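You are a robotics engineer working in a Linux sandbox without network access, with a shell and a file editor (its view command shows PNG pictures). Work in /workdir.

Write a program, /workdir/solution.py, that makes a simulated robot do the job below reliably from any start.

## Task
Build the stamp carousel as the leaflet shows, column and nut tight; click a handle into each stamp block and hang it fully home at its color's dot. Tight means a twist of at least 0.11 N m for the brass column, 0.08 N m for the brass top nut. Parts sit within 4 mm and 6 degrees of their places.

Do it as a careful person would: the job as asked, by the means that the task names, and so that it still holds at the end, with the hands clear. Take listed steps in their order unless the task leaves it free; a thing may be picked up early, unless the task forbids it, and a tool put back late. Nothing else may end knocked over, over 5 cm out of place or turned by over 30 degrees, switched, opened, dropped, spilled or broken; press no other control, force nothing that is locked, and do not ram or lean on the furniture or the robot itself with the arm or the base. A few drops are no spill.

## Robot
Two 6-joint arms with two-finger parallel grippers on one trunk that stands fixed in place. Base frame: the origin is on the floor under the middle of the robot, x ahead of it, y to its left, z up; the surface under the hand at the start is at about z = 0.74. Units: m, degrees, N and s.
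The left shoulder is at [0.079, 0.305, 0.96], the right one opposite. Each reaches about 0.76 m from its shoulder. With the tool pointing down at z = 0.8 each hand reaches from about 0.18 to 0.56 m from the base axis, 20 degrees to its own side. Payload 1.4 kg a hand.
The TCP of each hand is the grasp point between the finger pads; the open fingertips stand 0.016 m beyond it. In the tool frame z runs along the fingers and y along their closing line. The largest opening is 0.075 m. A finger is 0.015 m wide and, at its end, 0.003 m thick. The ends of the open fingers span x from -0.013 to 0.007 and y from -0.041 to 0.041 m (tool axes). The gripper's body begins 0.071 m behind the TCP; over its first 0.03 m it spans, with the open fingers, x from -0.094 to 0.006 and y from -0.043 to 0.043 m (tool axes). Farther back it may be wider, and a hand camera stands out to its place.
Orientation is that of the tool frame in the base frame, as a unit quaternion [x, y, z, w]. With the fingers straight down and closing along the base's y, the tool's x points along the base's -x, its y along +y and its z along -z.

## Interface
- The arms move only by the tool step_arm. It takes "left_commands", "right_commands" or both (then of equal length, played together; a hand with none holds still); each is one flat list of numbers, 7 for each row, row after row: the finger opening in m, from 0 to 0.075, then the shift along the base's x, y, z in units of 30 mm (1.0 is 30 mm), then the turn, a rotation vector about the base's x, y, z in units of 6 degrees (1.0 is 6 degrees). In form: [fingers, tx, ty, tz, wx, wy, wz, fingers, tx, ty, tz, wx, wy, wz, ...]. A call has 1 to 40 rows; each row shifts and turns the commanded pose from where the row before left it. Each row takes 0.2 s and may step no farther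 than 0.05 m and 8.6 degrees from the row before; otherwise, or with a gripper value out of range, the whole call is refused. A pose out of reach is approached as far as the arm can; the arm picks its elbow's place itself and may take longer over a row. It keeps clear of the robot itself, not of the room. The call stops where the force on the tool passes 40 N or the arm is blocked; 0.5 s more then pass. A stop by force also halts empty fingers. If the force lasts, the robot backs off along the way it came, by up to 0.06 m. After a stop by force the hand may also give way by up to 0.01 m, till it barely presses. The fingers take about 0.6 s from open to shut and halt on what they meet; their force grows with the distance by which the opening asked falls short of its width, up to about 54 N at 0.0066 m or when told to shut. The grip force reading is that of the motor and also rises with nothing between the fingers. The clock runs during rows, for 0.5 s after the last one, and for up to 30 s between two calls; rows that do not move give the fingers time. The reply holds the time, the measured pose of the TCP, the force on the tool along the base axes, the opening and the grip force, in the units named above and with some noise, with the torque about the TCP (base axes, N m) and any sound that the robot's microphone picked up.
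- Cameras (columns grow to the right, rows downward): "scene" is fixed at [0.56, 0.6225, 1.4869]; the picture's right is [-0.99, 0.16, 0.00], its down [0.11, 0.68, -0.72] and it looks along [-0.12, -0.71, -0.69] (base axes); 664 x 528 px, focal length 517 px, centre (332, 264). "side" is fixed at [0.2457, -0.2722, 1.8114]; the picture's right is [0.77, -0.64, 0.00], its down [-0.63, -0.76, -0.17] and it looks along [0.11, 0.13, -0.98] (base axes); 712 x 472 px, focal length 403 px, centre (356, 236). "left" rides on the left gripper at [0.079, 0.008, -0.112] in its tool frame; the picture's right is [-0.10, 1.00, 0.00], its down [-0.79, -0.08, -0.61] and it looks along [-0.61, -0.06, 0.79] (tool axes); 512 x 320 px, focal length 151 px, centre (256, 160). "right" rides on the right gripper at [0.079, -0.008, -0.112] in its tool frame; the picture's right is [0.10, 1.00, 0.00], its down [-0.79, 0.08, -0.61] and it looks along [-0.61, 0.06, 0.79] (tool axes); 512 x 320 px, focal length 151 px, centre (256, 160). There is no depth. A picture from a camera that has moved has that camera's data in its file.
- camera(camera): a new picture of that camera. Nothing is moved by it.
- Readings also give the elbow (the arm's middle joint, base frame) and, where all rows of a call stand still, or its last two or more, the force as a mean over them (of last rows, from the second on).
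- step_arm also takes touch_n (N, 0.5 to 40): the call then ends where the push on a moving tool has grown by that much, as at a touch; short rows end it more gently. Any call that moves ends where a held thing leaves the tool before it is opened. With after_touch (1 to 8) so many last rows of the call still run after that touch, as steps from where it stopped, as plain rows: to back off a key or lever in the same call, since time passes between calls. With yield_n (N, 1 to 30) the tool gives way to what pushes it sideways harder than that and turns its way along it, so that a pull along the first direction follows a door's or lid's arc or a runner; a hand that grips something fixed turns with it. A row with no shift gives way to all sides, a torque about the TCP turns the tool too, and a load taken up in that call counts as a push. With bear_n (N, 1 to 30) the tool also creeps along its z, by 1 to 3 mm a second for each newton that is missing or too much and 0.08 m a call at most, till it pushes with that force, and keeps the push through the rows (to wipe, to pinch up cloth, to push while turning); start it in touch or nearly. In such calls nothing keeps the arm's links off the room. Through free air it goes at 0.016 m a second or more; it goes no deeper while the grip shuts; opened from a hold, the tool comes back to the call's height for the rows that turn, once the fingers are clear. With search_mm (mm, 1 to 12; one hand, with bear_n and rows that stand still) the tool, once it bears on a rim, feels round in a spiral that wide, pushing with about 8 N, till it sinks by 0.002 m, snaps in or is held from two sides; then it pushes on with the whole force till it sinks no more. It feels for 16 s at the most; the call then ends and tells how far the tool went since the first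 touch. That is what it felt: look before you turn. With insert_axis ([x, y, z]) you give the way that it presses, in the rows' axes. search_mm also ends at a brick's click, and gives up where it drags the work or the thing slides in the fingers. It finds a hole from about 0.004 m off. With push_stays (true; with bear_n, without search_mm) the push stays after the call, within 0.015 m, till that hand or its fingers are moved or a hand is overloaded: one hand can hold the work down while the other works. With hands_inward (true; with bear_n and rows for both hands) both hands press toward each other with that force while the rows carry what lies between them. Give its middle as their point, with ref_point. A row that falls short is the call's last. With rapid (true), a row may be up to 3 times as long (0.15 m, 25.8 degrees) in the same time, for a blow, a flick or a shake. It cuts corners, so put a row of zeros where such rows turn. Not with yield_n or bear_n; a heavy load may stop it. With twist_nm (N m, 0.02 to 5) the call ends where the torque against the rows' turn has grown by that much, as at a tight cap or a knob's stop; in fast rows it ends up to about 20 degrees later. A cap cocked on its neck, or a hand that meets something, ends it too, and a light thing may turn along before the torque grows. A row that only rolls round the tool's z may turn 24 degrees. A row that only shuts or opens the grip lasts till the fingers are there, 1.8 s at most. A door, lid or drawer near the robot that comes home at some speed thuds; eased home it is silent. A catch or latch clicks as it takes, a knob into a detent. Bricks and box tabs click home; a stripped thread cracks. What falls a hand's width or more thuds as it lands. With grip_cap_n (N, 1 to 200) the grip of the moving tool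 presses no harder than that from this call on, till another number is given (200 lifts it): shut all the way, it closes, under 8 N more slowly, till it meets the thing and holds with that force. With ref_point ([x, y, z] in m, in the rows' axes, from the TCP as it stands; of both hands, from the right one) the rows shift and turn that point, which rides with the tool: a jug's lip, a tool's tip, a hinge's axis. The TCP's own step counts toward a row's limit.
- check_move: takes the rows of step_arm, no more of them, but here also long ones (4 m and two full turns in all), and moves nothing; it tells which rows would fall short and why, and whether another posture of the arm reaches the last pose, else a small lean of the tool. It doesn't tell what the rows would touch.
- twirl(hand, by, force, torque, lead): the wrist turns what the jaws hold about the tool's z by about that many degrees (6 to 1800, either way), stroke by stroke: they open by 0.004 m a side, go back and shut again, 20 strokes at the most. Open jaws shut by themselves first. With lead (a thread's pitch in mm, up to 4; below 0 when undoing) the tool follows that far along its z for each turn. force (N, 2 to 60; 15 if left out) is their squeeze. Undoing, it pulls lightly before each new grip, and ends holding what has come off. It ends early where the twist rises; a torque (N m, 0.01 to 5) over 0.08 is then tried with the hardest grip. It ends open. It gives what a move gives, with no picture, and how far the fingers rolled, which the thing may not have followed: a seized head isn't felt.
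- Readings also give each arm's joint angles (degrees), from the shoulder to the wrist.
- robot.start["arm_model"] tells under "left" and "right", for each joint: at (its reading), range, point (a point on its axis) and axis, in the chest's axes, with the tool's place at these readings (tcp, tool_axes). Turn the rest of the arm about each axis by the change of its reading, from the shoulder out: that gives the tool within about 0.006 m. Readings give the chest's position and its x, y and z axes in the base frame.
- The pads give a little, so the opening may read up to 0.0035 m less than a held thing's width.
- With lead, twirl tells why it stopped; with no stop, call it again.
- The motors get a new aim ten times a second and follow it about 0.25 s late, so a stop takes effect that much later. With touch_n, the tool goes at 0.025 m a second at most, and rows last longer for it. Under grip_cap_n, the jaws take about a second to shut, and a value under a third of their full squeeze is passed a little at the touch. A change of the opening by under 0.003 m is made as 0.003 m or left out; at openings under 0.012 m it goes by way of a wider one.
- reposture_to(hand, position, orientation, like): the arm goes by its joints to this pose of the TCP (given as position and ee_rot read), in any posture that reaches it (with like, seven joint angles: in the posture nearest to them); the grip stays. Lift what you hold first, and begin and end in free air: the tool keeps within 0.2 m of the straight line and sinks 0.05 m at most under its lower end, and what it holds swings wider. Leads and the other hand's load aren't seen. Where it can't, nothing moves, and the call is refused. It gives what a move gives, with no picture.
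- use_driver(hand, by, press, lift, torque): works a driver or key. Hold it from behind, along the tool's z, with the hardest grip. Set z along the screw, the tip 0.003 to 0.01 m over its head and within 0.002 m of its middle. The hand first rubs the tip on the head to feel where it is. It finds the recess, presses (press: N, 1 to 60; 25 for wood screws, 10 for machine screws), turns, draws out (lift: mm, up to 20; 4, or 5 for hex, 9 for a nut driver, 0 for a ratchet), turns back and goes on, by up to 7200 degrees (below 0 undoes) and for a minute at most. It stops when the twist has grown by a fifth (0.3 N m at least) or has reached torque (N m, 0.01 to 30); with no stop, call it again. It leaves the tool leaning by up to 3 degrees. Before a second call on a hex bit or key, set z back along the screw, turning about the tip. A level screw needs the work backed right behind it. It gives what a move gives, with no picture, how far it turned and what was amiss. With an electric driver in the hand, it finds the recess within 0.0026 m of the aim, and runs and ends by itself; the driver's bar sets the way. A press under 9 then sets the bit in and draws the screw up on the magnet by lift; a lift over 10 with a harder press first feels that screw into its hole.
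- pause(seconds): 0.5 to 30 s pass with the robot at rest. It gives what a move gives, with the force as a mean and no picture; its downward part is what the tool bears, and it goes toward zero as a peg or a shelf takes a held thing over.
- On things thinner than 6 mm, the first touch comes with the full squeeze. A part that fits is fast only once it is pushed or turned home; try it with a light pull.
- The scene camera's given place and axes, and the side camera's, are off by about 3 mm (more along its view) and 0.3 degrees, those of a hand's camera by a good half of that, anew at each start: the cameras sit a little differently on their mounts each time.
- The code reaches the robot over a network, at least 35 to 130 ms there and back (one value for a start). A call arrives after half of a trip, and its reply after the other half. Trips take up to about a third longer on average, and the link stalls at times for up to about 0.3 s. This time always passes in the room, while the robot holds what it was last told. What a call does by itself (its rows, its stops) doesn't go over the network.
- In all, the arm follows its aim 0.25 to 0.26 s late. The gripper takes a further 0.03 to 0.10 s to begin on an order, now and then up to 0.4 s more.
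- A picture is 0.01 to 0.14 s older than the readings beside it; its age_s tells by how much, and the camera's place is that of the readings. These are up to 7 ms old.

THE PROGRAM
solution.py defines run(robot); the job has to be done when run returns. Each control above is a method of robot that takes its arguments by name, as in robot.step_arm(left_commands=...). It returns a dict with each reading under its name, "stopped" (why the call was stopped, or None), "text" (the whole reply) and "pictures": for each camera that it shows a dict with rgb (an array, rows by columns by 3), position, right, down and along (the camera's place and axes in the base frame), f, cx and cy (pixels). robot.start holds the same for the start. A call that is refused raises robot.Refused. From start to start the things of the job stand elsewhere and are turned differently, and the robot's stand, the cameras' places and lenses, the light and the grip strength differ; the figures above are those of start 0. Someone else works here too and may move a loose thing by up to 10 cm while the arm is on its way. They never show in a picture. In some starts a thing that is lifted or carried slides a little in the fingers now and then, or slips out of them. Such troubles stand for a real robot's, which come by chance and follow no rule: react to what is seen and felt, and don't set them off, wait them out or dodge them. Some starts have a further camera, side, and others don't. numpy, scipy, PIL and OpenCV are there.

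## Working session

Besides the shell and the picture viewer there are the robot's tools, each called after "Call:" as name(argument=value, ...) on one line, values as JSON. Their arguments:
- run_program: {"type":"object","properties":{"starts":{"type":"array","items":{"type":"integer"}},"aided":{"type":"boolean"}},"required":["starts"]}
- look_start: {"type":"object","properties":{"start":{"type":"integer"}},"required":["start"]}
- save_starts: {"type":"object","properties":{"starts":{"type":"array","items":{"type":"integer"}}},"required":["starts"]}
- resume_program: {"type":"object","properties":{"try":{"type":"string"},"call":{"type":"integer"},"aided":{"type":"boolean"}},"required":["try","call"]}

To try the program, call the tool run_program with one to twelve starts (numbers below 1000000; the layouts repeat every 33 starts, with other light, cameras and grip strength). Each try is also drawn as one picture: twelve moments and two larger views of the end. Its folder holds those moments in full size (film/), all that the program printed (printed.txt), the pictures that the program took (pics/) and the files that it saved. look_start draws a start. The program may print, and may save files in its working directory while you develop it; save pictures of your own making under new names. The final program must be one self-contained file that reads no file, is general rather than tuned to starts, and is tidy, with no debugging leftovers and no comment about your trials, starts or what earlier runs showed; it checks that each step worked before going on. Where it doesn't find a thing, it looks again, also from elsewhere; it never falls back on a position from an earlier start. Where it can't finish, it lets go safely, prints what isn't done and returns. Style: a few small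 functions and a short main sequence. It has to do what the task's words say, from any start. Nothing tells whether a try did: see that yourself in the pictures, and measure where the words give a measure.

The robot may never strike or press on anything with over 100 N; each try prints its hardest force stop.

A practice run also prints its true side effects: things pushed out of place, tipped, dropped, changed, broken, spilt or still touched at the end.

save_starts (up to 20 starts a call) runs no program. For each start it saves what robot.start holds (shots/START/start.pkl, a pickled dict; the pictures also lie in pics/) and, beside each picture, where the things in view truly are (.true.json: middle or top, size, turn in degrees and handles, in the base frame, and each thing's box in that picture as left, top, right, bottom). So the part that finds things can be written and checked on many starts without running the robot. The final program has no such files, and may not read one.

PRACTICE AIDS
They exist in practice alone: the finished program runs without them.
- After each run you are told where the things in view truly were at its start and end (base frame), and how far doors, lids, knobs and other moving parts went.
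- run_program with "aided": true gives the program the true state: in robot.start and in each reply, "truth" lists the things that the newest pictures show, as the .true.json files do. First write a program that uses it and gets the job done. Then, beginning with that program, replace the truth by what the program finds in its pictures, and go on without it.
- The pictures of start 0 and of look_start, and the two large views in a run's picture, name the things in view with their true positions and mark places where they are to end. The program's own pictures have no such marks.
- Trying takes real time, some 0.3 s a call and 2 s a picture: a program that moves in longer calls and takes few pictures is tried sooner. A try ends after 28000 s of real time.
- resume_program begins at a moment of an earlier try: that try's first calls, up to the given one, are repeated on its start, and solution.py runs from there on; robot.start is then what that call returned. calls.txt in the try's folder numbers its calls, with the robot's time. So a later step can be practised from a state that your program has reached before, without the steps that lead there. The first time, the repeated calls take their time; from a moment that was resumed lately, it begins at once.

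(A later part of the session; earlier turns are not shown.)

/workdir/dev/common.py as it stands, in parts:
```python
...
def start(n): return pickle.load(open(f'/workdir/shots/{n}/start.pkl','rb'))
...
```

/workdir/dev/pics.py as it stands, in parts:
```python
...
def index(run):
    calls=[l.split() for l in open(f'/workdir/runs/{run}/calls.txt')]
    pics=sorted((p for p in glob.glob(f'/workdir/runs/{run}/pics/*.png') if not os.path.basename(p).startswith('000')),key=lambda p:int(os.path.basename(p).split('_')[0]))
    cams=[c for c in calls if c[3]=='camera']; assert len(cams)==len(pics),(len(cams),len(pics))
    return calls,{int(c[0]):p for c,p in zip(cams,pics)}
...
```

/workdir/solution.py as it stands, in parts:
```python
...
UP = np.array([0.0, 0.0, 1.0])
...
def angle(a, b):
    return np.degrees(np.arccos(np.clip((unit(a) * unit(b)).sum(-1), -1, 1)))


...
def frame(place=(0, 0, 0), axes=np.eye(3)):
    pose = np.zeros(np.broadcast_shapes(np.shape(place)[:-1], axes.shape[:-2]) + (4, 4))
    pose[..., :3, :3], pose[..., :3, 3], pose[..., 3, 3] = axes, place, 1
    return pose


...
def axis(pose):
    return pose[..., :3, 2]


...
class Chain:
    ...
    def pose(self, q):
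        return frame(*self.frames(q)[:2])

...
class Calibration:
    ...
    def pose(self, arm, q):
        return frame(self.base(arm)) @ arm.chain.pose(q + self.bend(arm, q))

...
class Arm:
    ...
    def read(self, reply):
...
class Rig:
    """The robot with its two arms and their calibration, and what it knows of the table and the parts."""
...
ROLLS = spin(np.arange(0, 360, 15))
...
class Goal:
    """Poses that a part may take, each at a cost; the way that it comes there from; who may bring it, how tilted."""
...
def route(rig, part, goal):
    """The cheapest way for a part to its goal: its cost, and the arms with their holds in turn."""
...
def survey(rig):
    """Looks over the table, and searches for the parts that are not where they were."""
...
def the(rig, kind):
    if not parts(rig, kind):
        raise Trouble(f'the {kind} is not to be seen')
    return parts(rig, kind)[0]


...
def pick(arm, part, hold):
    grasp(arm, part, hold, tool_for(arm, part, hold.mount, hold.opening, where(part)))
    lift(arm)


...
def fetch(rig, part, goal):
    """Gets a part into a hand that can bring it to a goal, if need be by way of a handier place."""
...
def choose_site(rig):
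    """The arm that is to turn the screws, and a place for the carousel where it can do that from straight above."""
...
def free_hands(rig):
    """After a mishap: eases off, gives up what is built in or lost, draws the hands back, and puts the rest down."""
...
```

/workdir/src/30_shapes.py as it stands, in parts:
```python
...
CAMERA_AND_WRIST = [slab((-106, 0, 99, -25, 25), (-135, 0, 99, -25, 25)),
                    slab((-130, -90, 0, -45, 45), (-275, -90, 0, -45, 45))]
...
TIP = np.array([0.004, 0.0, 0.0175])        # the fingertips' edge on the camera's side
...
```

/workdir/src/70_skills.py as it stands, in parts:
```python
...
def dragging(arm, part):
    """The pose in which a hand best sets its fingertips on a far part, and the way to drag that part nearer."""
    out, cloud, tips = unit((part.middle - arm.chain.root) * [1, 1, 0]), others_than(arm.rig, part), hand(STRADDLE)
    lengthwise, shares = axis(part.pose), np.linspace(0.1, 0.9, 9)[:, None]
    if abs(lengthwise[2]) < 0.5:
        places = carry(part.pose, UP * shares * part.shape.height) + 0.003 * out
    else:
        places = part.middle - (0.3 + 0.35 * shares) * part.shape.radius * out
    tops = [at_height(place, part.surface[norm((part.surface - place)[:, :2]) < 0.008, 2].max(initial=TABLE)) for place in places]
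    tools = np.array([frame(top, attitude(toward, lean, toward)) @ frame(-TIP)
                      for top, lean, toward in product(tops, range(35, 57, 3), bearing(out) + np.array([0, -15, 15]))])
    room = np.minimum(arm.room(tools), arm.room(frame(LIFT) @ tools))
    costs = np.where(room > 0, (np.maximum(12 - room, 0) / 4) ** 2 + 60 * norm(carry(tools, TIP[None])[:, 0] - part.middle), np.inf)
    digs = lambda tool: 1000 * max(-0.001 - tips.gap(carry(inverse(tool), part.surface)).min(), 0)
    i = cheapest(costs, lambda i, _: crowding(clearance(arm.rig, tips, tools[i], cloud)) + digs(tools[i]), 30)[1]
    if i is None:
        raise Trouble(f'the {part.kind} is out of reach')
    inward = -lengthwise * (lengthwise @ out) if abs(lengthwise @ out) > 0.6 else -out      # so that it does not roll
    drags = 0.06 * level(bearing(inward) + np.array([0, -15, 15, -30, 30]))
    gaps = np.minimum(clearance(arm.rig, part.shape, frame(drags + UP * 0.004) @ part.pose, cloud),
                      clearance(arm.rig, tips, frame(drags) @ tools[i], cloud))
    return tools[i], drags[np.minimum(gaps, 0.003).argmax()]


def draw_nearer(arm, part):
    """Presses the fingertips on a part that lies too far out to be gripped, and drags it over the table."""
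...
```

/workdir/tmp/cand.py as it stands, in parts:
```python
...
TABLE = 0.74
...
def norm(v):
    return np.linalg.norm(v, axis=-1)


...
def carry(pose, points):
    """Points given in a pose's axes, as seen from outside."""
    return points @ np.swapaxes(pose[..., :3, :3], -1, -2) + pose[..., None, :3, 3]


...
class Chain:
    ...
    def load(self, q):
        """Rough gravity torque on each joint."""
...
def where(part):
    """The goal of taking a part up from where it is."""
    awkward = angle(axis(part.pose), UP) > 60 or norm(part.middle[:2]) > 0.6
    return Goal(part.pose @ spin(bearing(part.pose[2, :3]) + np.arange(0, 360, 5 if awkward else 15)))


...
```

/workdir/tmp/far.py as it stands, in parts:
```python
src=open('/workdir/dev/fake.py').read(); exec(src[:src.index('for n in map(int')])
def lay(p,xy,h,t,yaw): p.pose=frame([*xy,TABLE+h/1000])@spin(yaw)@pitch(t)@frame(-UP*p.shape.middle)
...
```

```bash
cd /workdir && cat src/8*.py | sed -n 260,400p
python - <<'E'
import sys; sys.path.insert(0,'/workdir/dev'); from ed import *
rep("""        places = part.middle - (0.3 + 0.35 * shares) * part.shape.radius * out
""","""        places = part.middle - (0.35 + 0.5 * shares) * part.shape.radius * out
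""")
rep("""    costs = np.where(room > 0, (np.maximum(12 - room, 0) / 4) ** 2 + 60 * norm(carry(tools, TIP[None])[:, 0] - part.middle), np.inf)
""","""    costs = (np.maximum(12 - room, 0) / 4) ** 2 + 60 * norm(carry(tools, TIP[None])[:, 0] - part.middle)
    costs[(room <= 0) | (carry(tools, CAMERA_AND_WRIST[0])[..., 2].min(-1) < TABLE + 0.026)] = np.inf
""")
E
python tmp/far.py
```

```text
def check_stamps(rig):
    """Looks at the finished carousel, and hangs again what is not home."""
    views = look_at_wheel(rig) + [rig.scene()]
    for stamp in [part for part in rig.parts if 'stamp' in part.kind]:
        stamp.sure = False
    check_slots(rig, views)
    for colour in COLOURS:
        hang_stamp(colour, rig)


# ---------------------------------------------------------------- the main sequence

def lift_clear(arm):
    """Lifts what a hand holds; from under the wheel it is drawn out first."""
    for wheel in [wheel for wheel in parts(arm.rig, 'wheel') if wheel.sure]:
        out = (arm.load.middle - wheel.middle) * [1, 1, 0]
        if norm(out) < 0.1 and spot(arm.load.pose)[2] < wheel.middle[2]:
            arm.line(frame(unit(out) * 0.105 - out) @ arm.pose(), 0.004)
    arm.load.built, arm.load.missed = False, True
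    back_off(arm, LIFT)


def free_hands(rig):
    """After a mishap: eases off, gives up what is built in or lost, draws the hands back, and puts the rest down."""
    for arm in rig.arms:
        arm.mishaps.append(arm.pose())
        rig.fumbled |= {arm.load.kind} if arm.load else set()
        if arm.load and (arm.load.built and 'stamp' not in arm.load.kind or abs(arm.width - arm.hold.width + 0.001) > 0.006):
            arm.load.pass_to(None)
        bear(arm)
    if 'pop' in rig.heard and stamps_at_work(rig):
        unjoin(rig, max(stamps_at_work(rig), key=lambda stamp: bool(stamp.holder)))
    rig.heard = ''
    for arm in sorted(rig.arms, key=lambda arm: bool(arm.load)):
        if arm.load:
            lift_clear(arm)
        elif arm.hold and not arm.parked():
            withdraw(arm)
            swing_over(arm, arm.joints(arm.home))
    empty_hands(rig)


def attempt(rig, step):
    """Carries out a step; after a mishap it looks over the table and tries again.  Tells whether it got done."""
    for tries in range(12):
        try:
            if tries:
                free_hands(rig)
                survey(rig)
            step(rig)
            return True
        except Trouble as trouble:
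            print('Trouble:', trouble); note('TROUBLE', trouble)
    return False


def steps():
    yield 'look over the table', survey
    yield 'stand the foot in a free place', stand_foot
    yield 'screw the column on', fit_column
    yield 'put the wheel on', fit_wheel
    yield 'screw the nut on', fit_nut
    for colour in ('orange', 'red', 'purple', 'blue', 'green', 'yellow'):
        yield f'click a handle into the {colour} block', partial(click_handle, colour)
        yield f'hang the {colour} stamp', partial(hang_stamp, colour)
    yield 'check the stamps', check_stamps


def run(robot):
    rig, todo = Rig(robot), list(steps())
    while todo and attempt(rig, todo[0][1]):
        todo.pop(0)
    if todo:
        print('Not done:', '; '.join(name for name, _ in todo))
    for tidy in (free_hands, park) if todo else (park,):
        attempt(rig, tidy)
wheel [ 0.729 -0.494  0.743] span 0.697 tip [ 0.689 -0.482  0.744] lean 44 room 11.3 way [-0.058  0.017  0.   ] 0.1s ok
wheel [ 0.749 -0.503  0.743] span 0.718 tip [ 0.691 -0.486  0.744] lean 44 room 10.5 way [-0.058  0.017  0.   ] 0.0s ok
wheel [ 0.77  -0.51   0.743] the wheel is out of reach
column [ 0.712 -0.111  0.754] span 0.679 tip [ 0.708 -0.112  0.763] lean 50 room 11.8 way [-0.058 -0.017 -0.   ] 0.1s ok
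column [ 0.744 -0.101  0.754] span 0.712 tip [ 0.708 -0.112  0.765] lean 50 room 11.8 way [-0.058 -0.017 -0.   ] 0.1s ok
column [ 0.732 -0.122  0.754] span 0.695 tip [ 0.741 -0.151  0.769] lean 53 room 8.0 way [-0.058 -0.015 -0.   ] 0.1s ok
handle [ 0.782 -0.482  0.752] the handle is out of reach
handle [ 0.748 -0.48   0.752] the handle is out of reach
handle [ 0.768 -0.464  0.752] the handle is out of reach
handle [ 0.752 -0.472  0.752] span 0.713 tip [ 0.714 -0.471  0.76 ] lean 50 room 11.5 way [-0.06   0.002  0.   ] 0.1s ok
handle [ 0.718 -0.47   0.752] span 0.679 tip [ 0.714 -0.471  0.764] lean 50 room 11.5 way [-0.06   0.002  0.   ] 0.0s ok
handle [ 0.738 -0.454  0.752] span 0.695 tip [ 0.742 -0.448  0.764] lean 50 room 3.0 way [-0.059  0.013  0.   ] 0.0s ok
```

```bash
cd /workdir; ls runs/040_start227/pics | head -5; python - <<'E'
import json,glob
for s in (227,230):
    f=sorted(glob.glob(f'runs/040_start{s}/pics/*scene*.json'))[0]; print(f, json.load(open(f)))
E
cat runs/039_start227/printed.txt | head -20
```

```text
000_left.json
000_left.png
000_right.json
000_right.png
000_scene.json
runs/040_start227/pics/000_scene.json {'position': [0.8389, 0.6122, 1.5385], 'right': [-0.9068, 0.4215, 0.0], 'down': [0.2894, 0.6228, -0.7269], 'along': [-0.3063, -0.6592, -0.6868], 'f': 572.6, 'cx': 332.0, 'cy': 264.0, 'age_s': 0.083}
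runs/040_start230/pics/000_scene.json {'position': [0.0605, 0.34, 1.718], 'right': [-0.6762, -0.7367, 0.0], 'down': [-0.5866, 0.5384, -0.605], 'along': [0.4457, -0.4091, -0.7963], 'f': 699.0, 'cx': 332.0, 'cy': 264.0, 'age_s': 0.038}
Trouble: the right hand missed its hold
Trouble: no hand can take the wheel where it belongs
Trouble: no hand can take the wheel where it belongs
Trouble: no hand can take the wheel where it belongs
Trouble: no hand can take the wheel where it belongs
Trouble: no hand can take the wheel where it belongs
Trouble: no hand can take the wheel where it belongs
Trouble: no hand can take the wheel where it belongs
Trouble: no hand can take the wheel where it belongs
Trouble: no hand can take the wheel where it belongs
Trouble: no hand can take the wheel where it belongs
Trouble: no hand can take the wheel where it belongs
Not done: put the wheel on; screw the nut on; click a handle into the orange block; hang the orange stamp; click a handle into the red block; hang the red stamp; click a handle into the purple block; hang the purple stamp; click a handle into the blue block; hang the blue stamp; click a handle into the green block; hang the green stamp; click a handle into the yellow block; hang the yellow stamp; check the stamps
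```

```bash
cd /workdir && cat > tmp/hook.py <<'E'


def note(*a): print(*a)
def mm(v): return np.round(np.array(v) * 1000, 1)
def show(arm, tag=''): print('  ', tag, mm(carry(arm.pose(), TIP[None])[0]), 'lean %.0f' % angle(axis(arm.pose()), -UP), 'F', arm.force, 'w', arm.width)
_run = run
def run(robot):
    if 'truth' not in robot.start:
        return _run(robot)
    rig = Rig(robot); survey(rig); rig.builder, rig.site = choose_site(rig)
    near = lambda p: min(rig.arms, key=lambda a: norm(p.middle - a.chain.root))
    goal = Goal(frame(rig.site + UP * 0.137) @ ROLLS, UP * 0.025, tilt=35)
    drag_first = abs(robot.start['pictures']['scene']['f'] - 572.6) > 0.2
    for tries in range(3):
        try:
            if tries:
                free_hands(rig); survey(rig)
            wheel = the(rig, 'wheel'); print('wheel', mm(wheel.middle), 'span %.3f' % norm((wheel.middle - near(wheel).chain.root)[:2]), 'cost', route(rig, wheel, goal)[0])
            if drag_first and not tries:
                draw_nearer(near(wheel), wheel); continue
            cost, steps = route(rig, wheel, where(wheel))
            if not steps:
                draw_nearer(near(wheel), wheel); continue
            pick(steps[0][0], wheel, steps[0][1]); print('held', steps[0][0].width); return
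        except Trouble as e: print('  TROUBLE', e)
E
cat src/[0-8]*.py tmp/hook.py > solution.py && python -c "import solution" && grep -n "def where" -A4 src/*.py && grep -n "^def route" -A32 src/*.py && grep -n "^def detour" -A22 src/*.py
```

```text
src/60_plan.py:58:def where(part):
src/60_plan.py-59-    """The goal of taking a part up from where it is."""
src/60_plan.py-60-    awkward = angle(axis(part.pose), UP) > 60 or norm(part.middle[:2]) > 0.6
src/60_plan.py-61-    return Goal(part.pose @ spin(bearing(part.pose[2, :3]) + np.arange(0, 360, 5 if awkward else 15)))
src/60_plan.py-62-
src/60_plan.py:135:def route(rig, part, goal):
src/60_plan.py-136-    """The cheapest way for a part to its goal: its cost, and the arms with their holds in turn."""
src/60_plan.py-137-    choice, best = holds(part.kind), (30.0, [])
src/60_plan.py-138-    for arm in sorted(rig.arms, key=lambda arm: norm(part.middle - arm.chain.root)):
src/60_plan.py-139-        cost, hold = best_hold(arm, part, [where(part), goal], choice, best[0])
src/60_plan.py-140-        if hold:
src/60_plan.py-141-            best = cost, [(arm, hold)]
src/60_plan.py-142-    low = [hold for hold in choice if hold.height < 0.4 * part.shape.height and abs(hold.tilt) > 55]
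src/60_plan.py-143-    high = [hold for hold in choice if hold.height > 0.75 * part.shape.height and abs(hold.tilt) < 25]
src/60_plan.py-144-    for arm in rig.arms if low and high else ():
src/60_plan.py-145-        first, giving = best_hold(arm, part, [where(part)], low, best[0])
src/60_plan.py-146-        second, taking = best_hold(arm.other, part, [goal], high, best[0] - first)
src/60_plan.py-147-        if taking and giving:
src/60_plan.py-148-            best = first + second, [(arm, giving), (arm.other, taking)]
src/60_plan.py-149-    return best
src/60_plan.py-150-
src/60_plan.py-151-
src/60_plan.py-152-def meeting(part, hold):
src/60_plan.py-153-    """Poses for the hand that holds a part and for the other one to take it over, low above the table."""
src/60_plan.py-154-    giver, taker, count = part.holder, part.holder.other, 20000
src/60_plan.py-155-    places = RANDOM.uniform([0.25, -0.3, TABLE + 0.04], [0.6, 0.3, TABLE + 0.22], (count, 3))
src/60_plan.py-156-    poses = frame(places, Rotation.random(count, random_state=RANDOM).as_matrix()) @ frame(-UP * part.shape.middle)
src/60_plan.py-157-    gives = poses @ inverse(part.mount)
src/60_plan.py-158-    takes = poses @ spin(RANDOM.uniform(0, 360, count)) @ inverse(hold.mount)
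src/60_plan.py-159-    risk = 15 * (places[:, 2] - TABLE) + 30 * np.maximum(0.12 - on_map(giver.rig.table.edge, places, 0.0), 0)
src/60_plan.py-160-    for arm in (giver, taker):
src/60_plan.py-161-        risk += (np.maximum(norm((places - arm.chain.root)[:, :2]) - 0.55, 0) / 0.05) ** 2
src/60_plan.py-162-    for one, other in ((gives, takes), (takes, gives)):     # the robot keeps each camera off the other wrist
src/60_plan.py-163-        risk += 200 * np.maximum(0.15 - norm(carry(one, BULGES[1:2]) - carry(other, BULGES[3:]))[:, 0], 0)
src/60_plan.py-164-    cloud = others_than(giver.rig, part)
src/60_plan.py-165-    giving = hand(giver.width + 0.02)
src/60_plan.py-166-
src/60_plan.py-167-    def extra(i, _):
src/60_plan.py:202:def detour(rig, part, goal, arms):
src/60_plan.py-203-    """The cost of getting a part to its goal by way of a place handy for these arms, the route there, and that place."""
src/60_plan.py-204-    nearer = free_places(rig, part, partial(remoteness, arms))
src/60_plan.py-205-    (cost, steps), before = route(rig, part, nearer), part.pose
src/60_plan.py-206-    if not steps:
src/60_plan.py-207-        return np.inf, [], None
src/60_plan.py-208-    arm, hold = steps[-1]
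src/60_plan.py-209-    part.pose = tool_for(arm, part, hold.mount, hold.opening, nearer) @ hold.mount
src/60_plan.py-210-    onward, nearer, part.pose = route(rig, part, goal)[0], where(part), before
src/60_plan.py-211-    return cost + onward, steps, nearer
```

```bash
cd /workdir && python - <<'E'
s=open('tmp/hook.py').read()
a=s.index("            cost, steps = route(rig, wheel, where(wheel))"); b=s.index("        except Trouble as e: print('  TROUBLE', e)")
s=s[:a]+"            print('held', fetch(rig, wheel, goal).width); return\n"+s[b:]
open('tmp/hook.py','w').write(s)
E
cat src/[0-8]*.py tmp/hook.py > solution.py && python -c "import solution" && tail -16 solution.py
```

```text
def run(robot):
    if 'truth' not in robot.start:
        return _run(robot)
    rig = Rig(robot); survey(rig); rig.builder, rig.site = choose_site(rig)
    near = lambda p: min(rig.arms, key=lambda a: norm(p.middle - a.chain.root))
    goal = Goal(frame(rig.site + UP * 0.137) @ ROLLS, UP * 0.025, tilt=35)
    drag_first = abs(robot.start['pictures']['scene']['f'] - 572.6) > 0.2
    for tries in range(3):
        try:
            if tries:
                free_hands(rig); survey(rig)
            wheel = the(rig, 'wheel'); print('wheel', mm(wheel.middle), 'span %.3f' % norm((wheel.middle - near(wheel).chain.root)[:2]), 'cost', route(rig, wheel, goal)[0])
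            if drag_first and not tries:
                draw_nearer(near(wheel), wheel); continue
            print('held', fetch(rig, wheel, goal).width); return
        except Trouble as e: print('  TROUBLE', e)
```

Call:
run_program(starts=[227,230,260,263], aided=true)

```text
start 227: the program ran to its end; ended at 221 s after 80 calls; force stops 0; side effects: none; picture: runs/041_start227/film.png
truly, at the start (base frame, m): carousel foot middle [0.505, -0.059, 0.755], turned -154.0 degrees; slotted wheel middle [0.729, -0.494, 0.751], turned 38.0 degrees; red stamp block middle [0.685, 0.119, 0.75], turned 174.0 degrees; orange stamp block middle [0.502, 0.258, 0.75], turned -167.0 degrees; yellow stamp block middle [0.693, -0.001, 0.75], turned -5.0 degrees; green stamp block middle [0.458, 0.096, 0.75], turned -151.0 degrees; blue stamp block middle [0.61, 0.109, 0.75], turned -98.0 degrees; purple stamp block middle [0.567, 0.274, 0.75], turned 129.0 degrees; brass column middle [0.643, -0.164, 0.754], turned 91.0 degrees; brass top nut middle [0.546, -0.539, 0.752], turned 125.0 degrees; stamp handle middle [0.435, -0.19, 0.752], turned -40.0 degrees; stamp handle middle [0.433, -0.315, 0.774], turned -87.0 degrees; stamp handle middle [0.435, -0.37, 0.774], turned -87.0 degrees; stamp handle middle [0.572, -0.215, 0.752], turned -141.0 degrees; stamp handle middle [0.488, -0.312, 0.774], turned -87.0 degrees; stamp handle middle [0.584, -0.389, 0.752], turned -105.0 degrees
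truly, at the end (base frame, m): carousel foot middle [0.505, -0.059, 0.755], turned -154.0 degrees; slotted wheel middle [0.746, -0.499, 0.751], turned 41.0 degrees; red stamp block middle [0.685, 0.119, 0.75], turned 174.0 degrees; orange stamp block middle [0.502, 0.258, 0.75], turned -167.0 degrees; yellow stamp block middle [0.693, -0.001, 0.75], turned -5.0 degrees; green stamp block middle [0.458, 0.096, 0.75], turned -151.0 degrees; blue stamp block middle [0.61, 0.109, 0.75], turned -98.0 degrees; purple stamp block middle [0.567, 0.274, 0.75], turned 129.0 degrees; brass column middle [0.643, -0.164, 0.754], turned 91.0 degrees; brass top nut middle [0.546, -0.539, 0.752], turned 125.0 degrees; stamp handle middle [0.435, -0.19, 0.752], turned -40.0 degrees; stamp handle middle [0.433, -0.315, 0.774], turned -87.0 degrees; stamp handle middle [0.435, -0.37, 0.774], turned -87.0 degrees; stamp handle middle [0.572, -0.215, 0.752], turned -141.0 degrees; stamp handle middle [0.488, -0.312, 0.774], turned -87.0 degrees; stamp handle middle [0.584, -0.389, 0.752], turned -105.0 degrees
wheel [ 729.2 -504.2  743.5] span 0.700 cost 30.0
  TROUBLE the right hand missed its hold
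wheel [ 746.9 -508.2  743.3] span 0.718 cost 30.0
  TROUBLE the wheel is not where it should be
wheel [ 746.9 -507.6  743.8] span 0.718 cost 30.0
  TROUBLE the wheel is not where it should be

start 230: the program ran to its end; ended at 208 s after 82 calls; force stops 0; side effects: wj carousel wheel is still touched; picture: runs/041_start230/film.png
truly, at the start (base frame, m): carousel foot middle [0.516, -0.151, 0.755], turned 111.0 degrees; slotted wheel middle [0.729, -0.484, 0.751], turned 0.0 degrees; red stamp block middle [0.635, 0.091, 0.75], turned -98.0 degrees; orange stamp block middle [0.502, 0.257, 0.75], turned -24.0 degrees; yellow stamp block middle [0.575, 0.046, 0.75], turned -74.0 degrees; green stamp block middle [0.551, -0.019, 0.75], turned 57.0 degrees; blue stamp block middle [0.422, 0.049, 0.75], turned -119.0 degrees; purple stamp block middle [0.704, 0.255, 0.75], turned 33.0 degrees; brass column middle [0.679, -0.121, 0.754], turned 103.0 degrees; brass top nut middle [0.525, -0.536, 0.752], turned -43.0 degrees; stamp handle middle [0.442, -0.305, 0.774], turned -90.0 degrees; stamp handle middle [0.398, -0.371, 0.755], turned -150.0 degrees; stamp handle middle [0.403, -0.525, 0.752], turned -26.0 degrees; stamp handle middle [0.583, -0.302, 0.752], turned 96.0 degrees; stamp handle middle [0.498, -0.36, 0.774], turned -90.0 degrees; stamp handle middle [0.47, -0.539, 0.752], turned 74.0 degrees
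truly, at the end (base frame, m): carousel foot middle [0.516, -0.151, 0.755], turned 111.0 degrees; slotted wheel middle [0.576, 0.18, 0.784], turned 57.0 degrees; red stamp block middle [0.635, 0.091, 0.75], turned -98.0 degrees; orange stamp block middle [0.502, 0.257, 0.75], turned -24.0 degrees; yellow stamp block middle [0.575, 0.046, 0.75], turned -74.0 degrees; green stamp block middle [0.551, -0.019, 0.75], turned 57.0 degrees; blue stamp block middle [0.421, 0.048, 0.75], turned -121.0 degrees; purple stamp block middle [0.704, 0.255, 0.75], turned 33.0 degrees; brass column middle [0.679, -0.121, 0.754], turned 103.0 degrees; brass top nut middle [0.525, -0.536, 0.752], turned -43.0 degrees; stamp handle middle [0.442, -0.305, 0.774], turned -90.0 degrees; stamp handle middle [0.398, -0.371, 0.755], turned -150.0 degrees; stamp handle middle [0.403, -0.525, 0.752], turned -26.0 degrees; stamp handle middle [0.583, -0.302, 0.752], turned 96.0 degrees; stamp handle middle [0.498, -0.36, 0.774], turned -90.0 degrees; stamp handle middle [0.47, -0.539, 0.752], turned 74.0 degrees
wheel [ 729.8 -485.9  743.1] span 0.695 cost 30.0
   pressing [ 692.3 -475.1  742.1] lean 44 F [0.8 0.7 7.6] w 0.0065
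   dragged [ 642.1 -462.1  738.2] lean 46 F [ 4.3 -1.7  4.6] w 0.0065
wheel [ 723.7 -483.9  742.9] span 0.689 cost 30.0
held 0.027

start 260: the program ran to its end; ended at 218 s after 80 calls; force stops 0; side effects: none; picture: runs/041_start260/film.png
truly, at the start (base frame, m): carousel foot middle [0.505, -0.059, 0.755], turned -154.0 degrees; slotted wheel middle [0.729, -0.494, 0.751], turned 38.0 degrees; red stamp block middle [0.685, 0.119, 0.75], turned 174.0 degrees; orange stamp block middle [0.502, 0.258, 0.75], turned -167.0 degrees; yellow stamp block middle [0.693, -0.001, 0.75], turned -5.0 degrees; green stamp block middle [0.458, 0.096, 0.75], turned -151.0 degrees; blue stamp block middle [0.61, 0.109, 0.75], turned -98.0 degrees; purple stamp block middle [0.567, 0.274, 0.75], turned 129.0 degrees; brass column middle [0.643, -0.164, 0.754], turned 91.0 degrees; brass top nut middle [0.546, -0.539, 0.752], turned 125.0 degrees; stamp handle middle [0.435, -0.19, 0.752], turned -40.0 degrees; stamp handle middle [0.433, -0.315, 0.774], turned -87.0 degrees; stamp handle middle [0.435, -0.37, 0.774], turned -87.0 degrees; stamp handle middle [0.572, -0.215, 0.752], turned -141.0 degrees; stamp handle middle [0.488, -0.312, 0.774], turned -87.0 degrees; stamp handle middle [0.584, -0.389, 0.752], turned -105.0 degrees
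truly, at the end (base frame, m): carousel foot middle [0.505, -0.059, 0.755], turned -154.0 degrees; slotted wheel middle [0.786, -0.521, 0.751], turned 28.0 degrees; red stamp block middle [0.685, 0.119, 0.75], turned 174.0 degrees; orange stamp block middle [0.502, 0.258, 0.75], turned -167.0 degrees; yellow stamp block middle [0.693, -0.001, 0.75], turned -5.0 degrees; green stamp block middle [0.458, 0.096, 0.75], turned -151.0 degrees; blue stamp block middle [0.61, 0.109, 0.75], turned -98.0 degrees; purple stamp block middle [0.567, 0.274, 0.75], turned 129.0 degrees; brass column middle [0.643, -0.164, 0.754], turned 91.0 degrees; brass top nut middle [0.546, -0.539, 0.752], turned 125.0 degrees; stamp handle middle [0.435, -0.19, 0.752], turned -40.0 degrees; stamp handle middle [0.433, -0.315, 0.774], turned -87.0 degrees; stamp handle middle [0.435, -0.37, 0.774], turned -87.0 degrees; stamp handle middle [0.572, -0.215, 0.752], turned -141.0 degrees; stamp handle middle [0.488, -0.312, 0.774], turned -87.0 degrees; stamp handle middle [0.584, -0.389, 0.752], turned -105.0 degrees
wheel [ 730.4 -502.3  743.2] span 0.700 cost 30.0
   pressing [ 676.1 -485.2  742.3] lean 44 F [-2.9  1.2  9. ] w 0.0067
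   dragged [ 626.9 -470.4  737.9] lean 46 F [ 4.5 -2.8  3.6] w 0.0067
wheel [ 729.5 -501.1  743.9] span 0.699 cost 30.0
  TROUBLE the right hand missed its hold
wheel [ 788.5 -528.7  743.6] span 0.764 cost 30.0
  TROUBLE the wheel is out of reach

start 263: the program ran to its end; ended at 211 s after 80 calls; force stops 1, the hardest at 40 N; side effects: wj carousel wheel is still touched; picture: runs/041_start263/film.png
truly, at the start (base frame, m): carousel foot middle [0.516, -0.151, 0.755], turned 111.0 degrees; slotted wheel middle [0.729, -0.484, 0.751], turned 0.0 degrees; red stamp block middle [0.635, 0.091, 0.75], turned -98.0 degrees; orange stamp block middle [0.502, 0.257, 0.75], turned -24.0 degrees; yellow stamp block middle [0.575, 0.046, 0.75], turned -74.0 degrees; green stamp block middle [0.551, -0.019, 0.75], turned 57.0 degrees; blue stamp block middle [0.422, 0.049, 0.75], turned -119.0 degrees; purple stamp block middle [0.704, 0.255, 0.75], turned 33.0 degrees; brass column middle [0.679, -0.121, 0.754], turned 103.0 degrees; brass top nut middle [0.525, -0.536, 0.752], turned -43.0 degrees; stamp handle middle [0.442, -0.305, 0.774], turned -90.0 degrees; stamp handle middle [0.398, -0.371, 0.755], turned -150.0 degrees; stamp handle middle [0.403, -0.525, 0.752], turned -26.0 degrees; stamp handle middle [0.583, -0.302, 0.752], turned 96.0 degrees; stamp handle middle [0.498, -0.36, 0.774], turned -90.0 degrees; stamp handle middle [0.47, -0.539, 0.752], turned 74.0 degrees
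truly, at the end (base frame, m): carousel foot middle [0.516, -0.151, 0.755], turned 111.0 degrees; slotted wheel middle [0.428, -0.656, 0.781], turned -32.0 degrees; red stamp block middle [0.635, 0.091, 0.75], turned -98.0 degrees; orange stamp block middle [0.502, 0.257, 0.75], turned -24.0 degrees; yellow stamp block middle [0.575, 0.046, 0.75], turned -74.0 degrees; green stamp block middle [0.551, -0.019, 0.75], turned 57.0 degrees; blue stamp block middle [0.422, 0.049, 0.75], turned -119.0 degrees; purple stamp block middle [0.704, 0.255, 0.75], turned 33.0 degrees; brass column middle [0.679, -0.121, 0.754], turned 103.0 degrees; brass top nut middle [0.525, -0.536, 0.752], turned -43.0 degrees; stamp handle middle [0.442, -0.305, 0.774], turned -90.0 degrees; stamp handle middle [0.398, -0.371, 0.755], turned -150.0 degrees; stamp handle middle [0.403, -0.525, 0.752], turned -26.0 degrees; stamp handle middle [0.583, -0.302, 0.752], turned 96.0 degrees; stamp handle middle [0.498, -0.36, 0.774], turned -90.0 degrees; stamp handle middle [0.47, -0.539, 0.752], turned 74.0 degrees
wheel [ 730.1 -483.1  743.4] span 0.694 cost 30.0
   pressing [ 695.5 -473.1  743.5] lean 44 F [-4.   0.8  8.8] w 0.0053
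  TROUBLE the right arm stopped: stopped in row 14 (right hand): the force on the tool passed its limit at 40 N (the readings are from after the stop); the commanded pose is now the measured one
wheel [ 731.4 -483.2  743.2] span 0.696 cost 30.0
held 0.0271
```

```bash
cd /workdir && cp old/final_039.py solution.py; cat runs/041_start260/calls.txt | tr '\n' ';' | cut -c1-2200; echo; ls runs/041_start260/pics/*.png | xargs -n1 basename | tr '\n' ' '; echo;  ls runs/041_start227/pics/*.png | xargs -n1 basename | tr '\n' ' '; grep -n "def holds" -A32 src/*.py; grep -n "^BACK\|^LIFT" src/*.py
```

```text
1 3.4 s step_arm;2 5.6 s step_arm;3 5.6 s camera;4 8.5 s step_arm;5 8.5 s camera;6 15.1 s step_arm;7 15.2 s camera;8 21.4 s step_arm;9 21.5 s camera;10 25.0 s step_arm;11 25.0 s camera;12 29.3 s step_arm;13 31.3 s step_arm;14 31.4 s camera;15 38.4 s step_arm;16 38.4 s camera;17 41.5 s step_arm;18 41.5 s camera;19 45.0 s step_arm;20 45.0 s camera;21 49.2 s step_arm;22 50.2 s camera;23 84.6 s step_arm;24 84.7 s camera;25 87.1 s step_arm;26 88.4 s step_arm;27 90.0 s step_arm;28 94.0 s step_arm;29 95.5 s step_arm;30 97.3 s step_arm;31 101.2 s step_arm;32 103.4 s step_arm;33 103.5 s camera;34 106.6 s step_arm;35 106.6 s camera;36 109.7 s step_arm;37 109.7 s camera;38 112.8 s step_arm;39 112.8 s camera;40 116.9 s step_arm;41 119.2 s step_arm;42 119.3 s camera;43 122.4 s step_arm;44 122.4 s camera;45 126.1 s step_arm;46 126.1 s camera;47 128.8 s step_arm;48 128.8 s camera;49 133.2 s step_arm;50 133.2 s camera;51 167.5 s step_arm;52 167.6 s camera;53 170.0 s step_arm;54 170.0 s camera;55 173.4 s step_arm;56 174.8 s step_arm;57 175.7 s step_arm;58 176.7 s step_arm;59 177.7 s step_arm;60 181.7 s step_arm;61 186.0 s step_arm;62 188.0 s step_arm;63 188.1 s camera;64 191.2 s step_arm;65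 191.2 s camera;66 194.3 s step_arm;67 194.3 s camera;68 197.6 s step_arm;69 197.7 s camera;70 201.8 s step_arm;71 204.1 s step_arm;72 204.1 s camera;73 207.2 s step_arm;74 207.3 s camera;75 210.3 s step_arm;76 210.4 s camera;77 213.8 s step_arm;78 213.9 s camera;79 218.0 s step_arm;80 218.0 s camera;

000_left.png 000_right.png 000_scene.png 000_side.png 004_scene.png 006_left.png 009_left.png 012_left.png 014_left.png 018_right.png 021_right.png 023_right.png 026_right.png 028_scene.png 031_right.png 043_left.png 046_left.png 048_left.png 051_left.png 055_right.png 057_right.png 060_right.png 062_right.png 065_scene.png 068_right.png 070_right.png 081_left.png 083_left.png 085_left.png 087_left.png 091_right.png 093_right.png 095_right.png 098_right.png 100_scene.png 
000_left.png 000_right.png 000_scene.png 000_side.png 004_scene.png 006_left.png 009_left.png 012_left.png 014_left.png 018_right.png 021_right.png 023_right.png 026_right.png 028_scene.png 031_right.png 033_right.png 048_left.png 050_left.png 053_left.png 055_left.png 059_right.png 061_right.png 064_right.png 066_right.png 069_scene.png 072_right.png 078_left.png 080_left.png 082_left.png 085_left.png 088_right.png 091_right.png 093_right.png 095_right.png 098_scene.png 101_right.png src/60_plan.py:37:def holds(kind):
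src/60_plan.py-38-    """The holds in which the fingers meet nothing of the part but its station, the best first."""
src/60_plan.py-39-    shape, found = SHAPES[kind], []
src/60_plan.py-40-    for station in STATIONS[kind.split()[-1]]:
src/60_plan.py-41-        margins = {'handle': (0.008, 0.004), 'column': (0.01, 0.005)}.get(kind, (0.01,))
src/60_plan.py-42-        for tilt, x, z, margin in product(station[3], (-0.001, -0.004, -0.008), (0.005, 0.008, 0.011, 0.014, 0.017), margins):
src/60_plan.py-43-            hold = Hold(station, tilt, np.array([x, 0, z]), margin)
src/60_plan.py-44-            hold.cost += 1000 * max(0.0035 - shape.gap(carry(inverse(hold.mount), hand(hold.opening).surface)).min(), 0)
src/60_plan.py-45-            if hand(hold.width + 0.002).gap(carry(hold.mount, shape.surface)).min() > 0:
src/60_plan.py-46-                found.append(hold)
src/60_plan.py-47-    found.sort(key=lambda hold: hold.cost)
src/60_plan.py-48-    return [hold for hold in found if hold.cost < max(6.2, found[0].cost + 2.5)]
src/60_plan.py-49-
src/60_plan.py-50-
src/60_plan.py-51-class Goal:
src/60_plan.py-52-    """Poses that a part may take, each at a cost; the way that it comes there from; who may bring it, how tilted."""
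src/60_plan.py-53-
src/60_plan.py-54-    def __init__(self, poses, way=LIFT, costs=0.0, arms=None, tilt=180):
src/60_plan.py-55-        self.poses, self.way, self.costs, self.arms, self.tilt = poses, way, costs, arms, tilt
src/60_plan.py-56-
src/60_plan.py-57-
src/60_plan.py-58-def where(part):
src/60_plan.py-59-    """The goal of taking a part up from where it is."""
src/60_plan.py-60-    awkward = angle(axis(part.pose), UP) > 60 or norm(part.middle[:2]) > 0.6
src/60_plan.py-61-    return Goal(part.pose @ spin(bearing(part.pose[2, :3]) + np.arange(0, 360, 5 if awkward else 15)))
src/60_plan.py-62-
src/60_plan.py-63-
src/60_plan.py-64-def strain(arm, tools, way):
src/60_plan.py-65-    """The cost of working at these poses: leaning, near the end of a joint's range, or just as it went wrong before."""
src/60_plan.py-66-    room = np.min([arm.room(poses) for poses in (tools, tools @ BACK, frame(way) @ tools)], 0)
src/60_plan.py-67-    lean = angle(axis(tools), -UP)
src/60_plan.py-68-    askew = angle(-tools[..., :3, 0] * [1, 1, 0], (spot(tools) - arm.chain.root) * [1, 1, 0])
src/60_plan.py-69-    cramped = (np.maximum(15 - room, 0) / 8) ** 2 + 2.5 * np.maximum(4 - room, 0)
src/60_plan.py:6:BACK = frame(-UP * 0.05)        # from where a hand closes in along its fingers
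src/60_plan.py:7:LIFT = UP * 0.04
```

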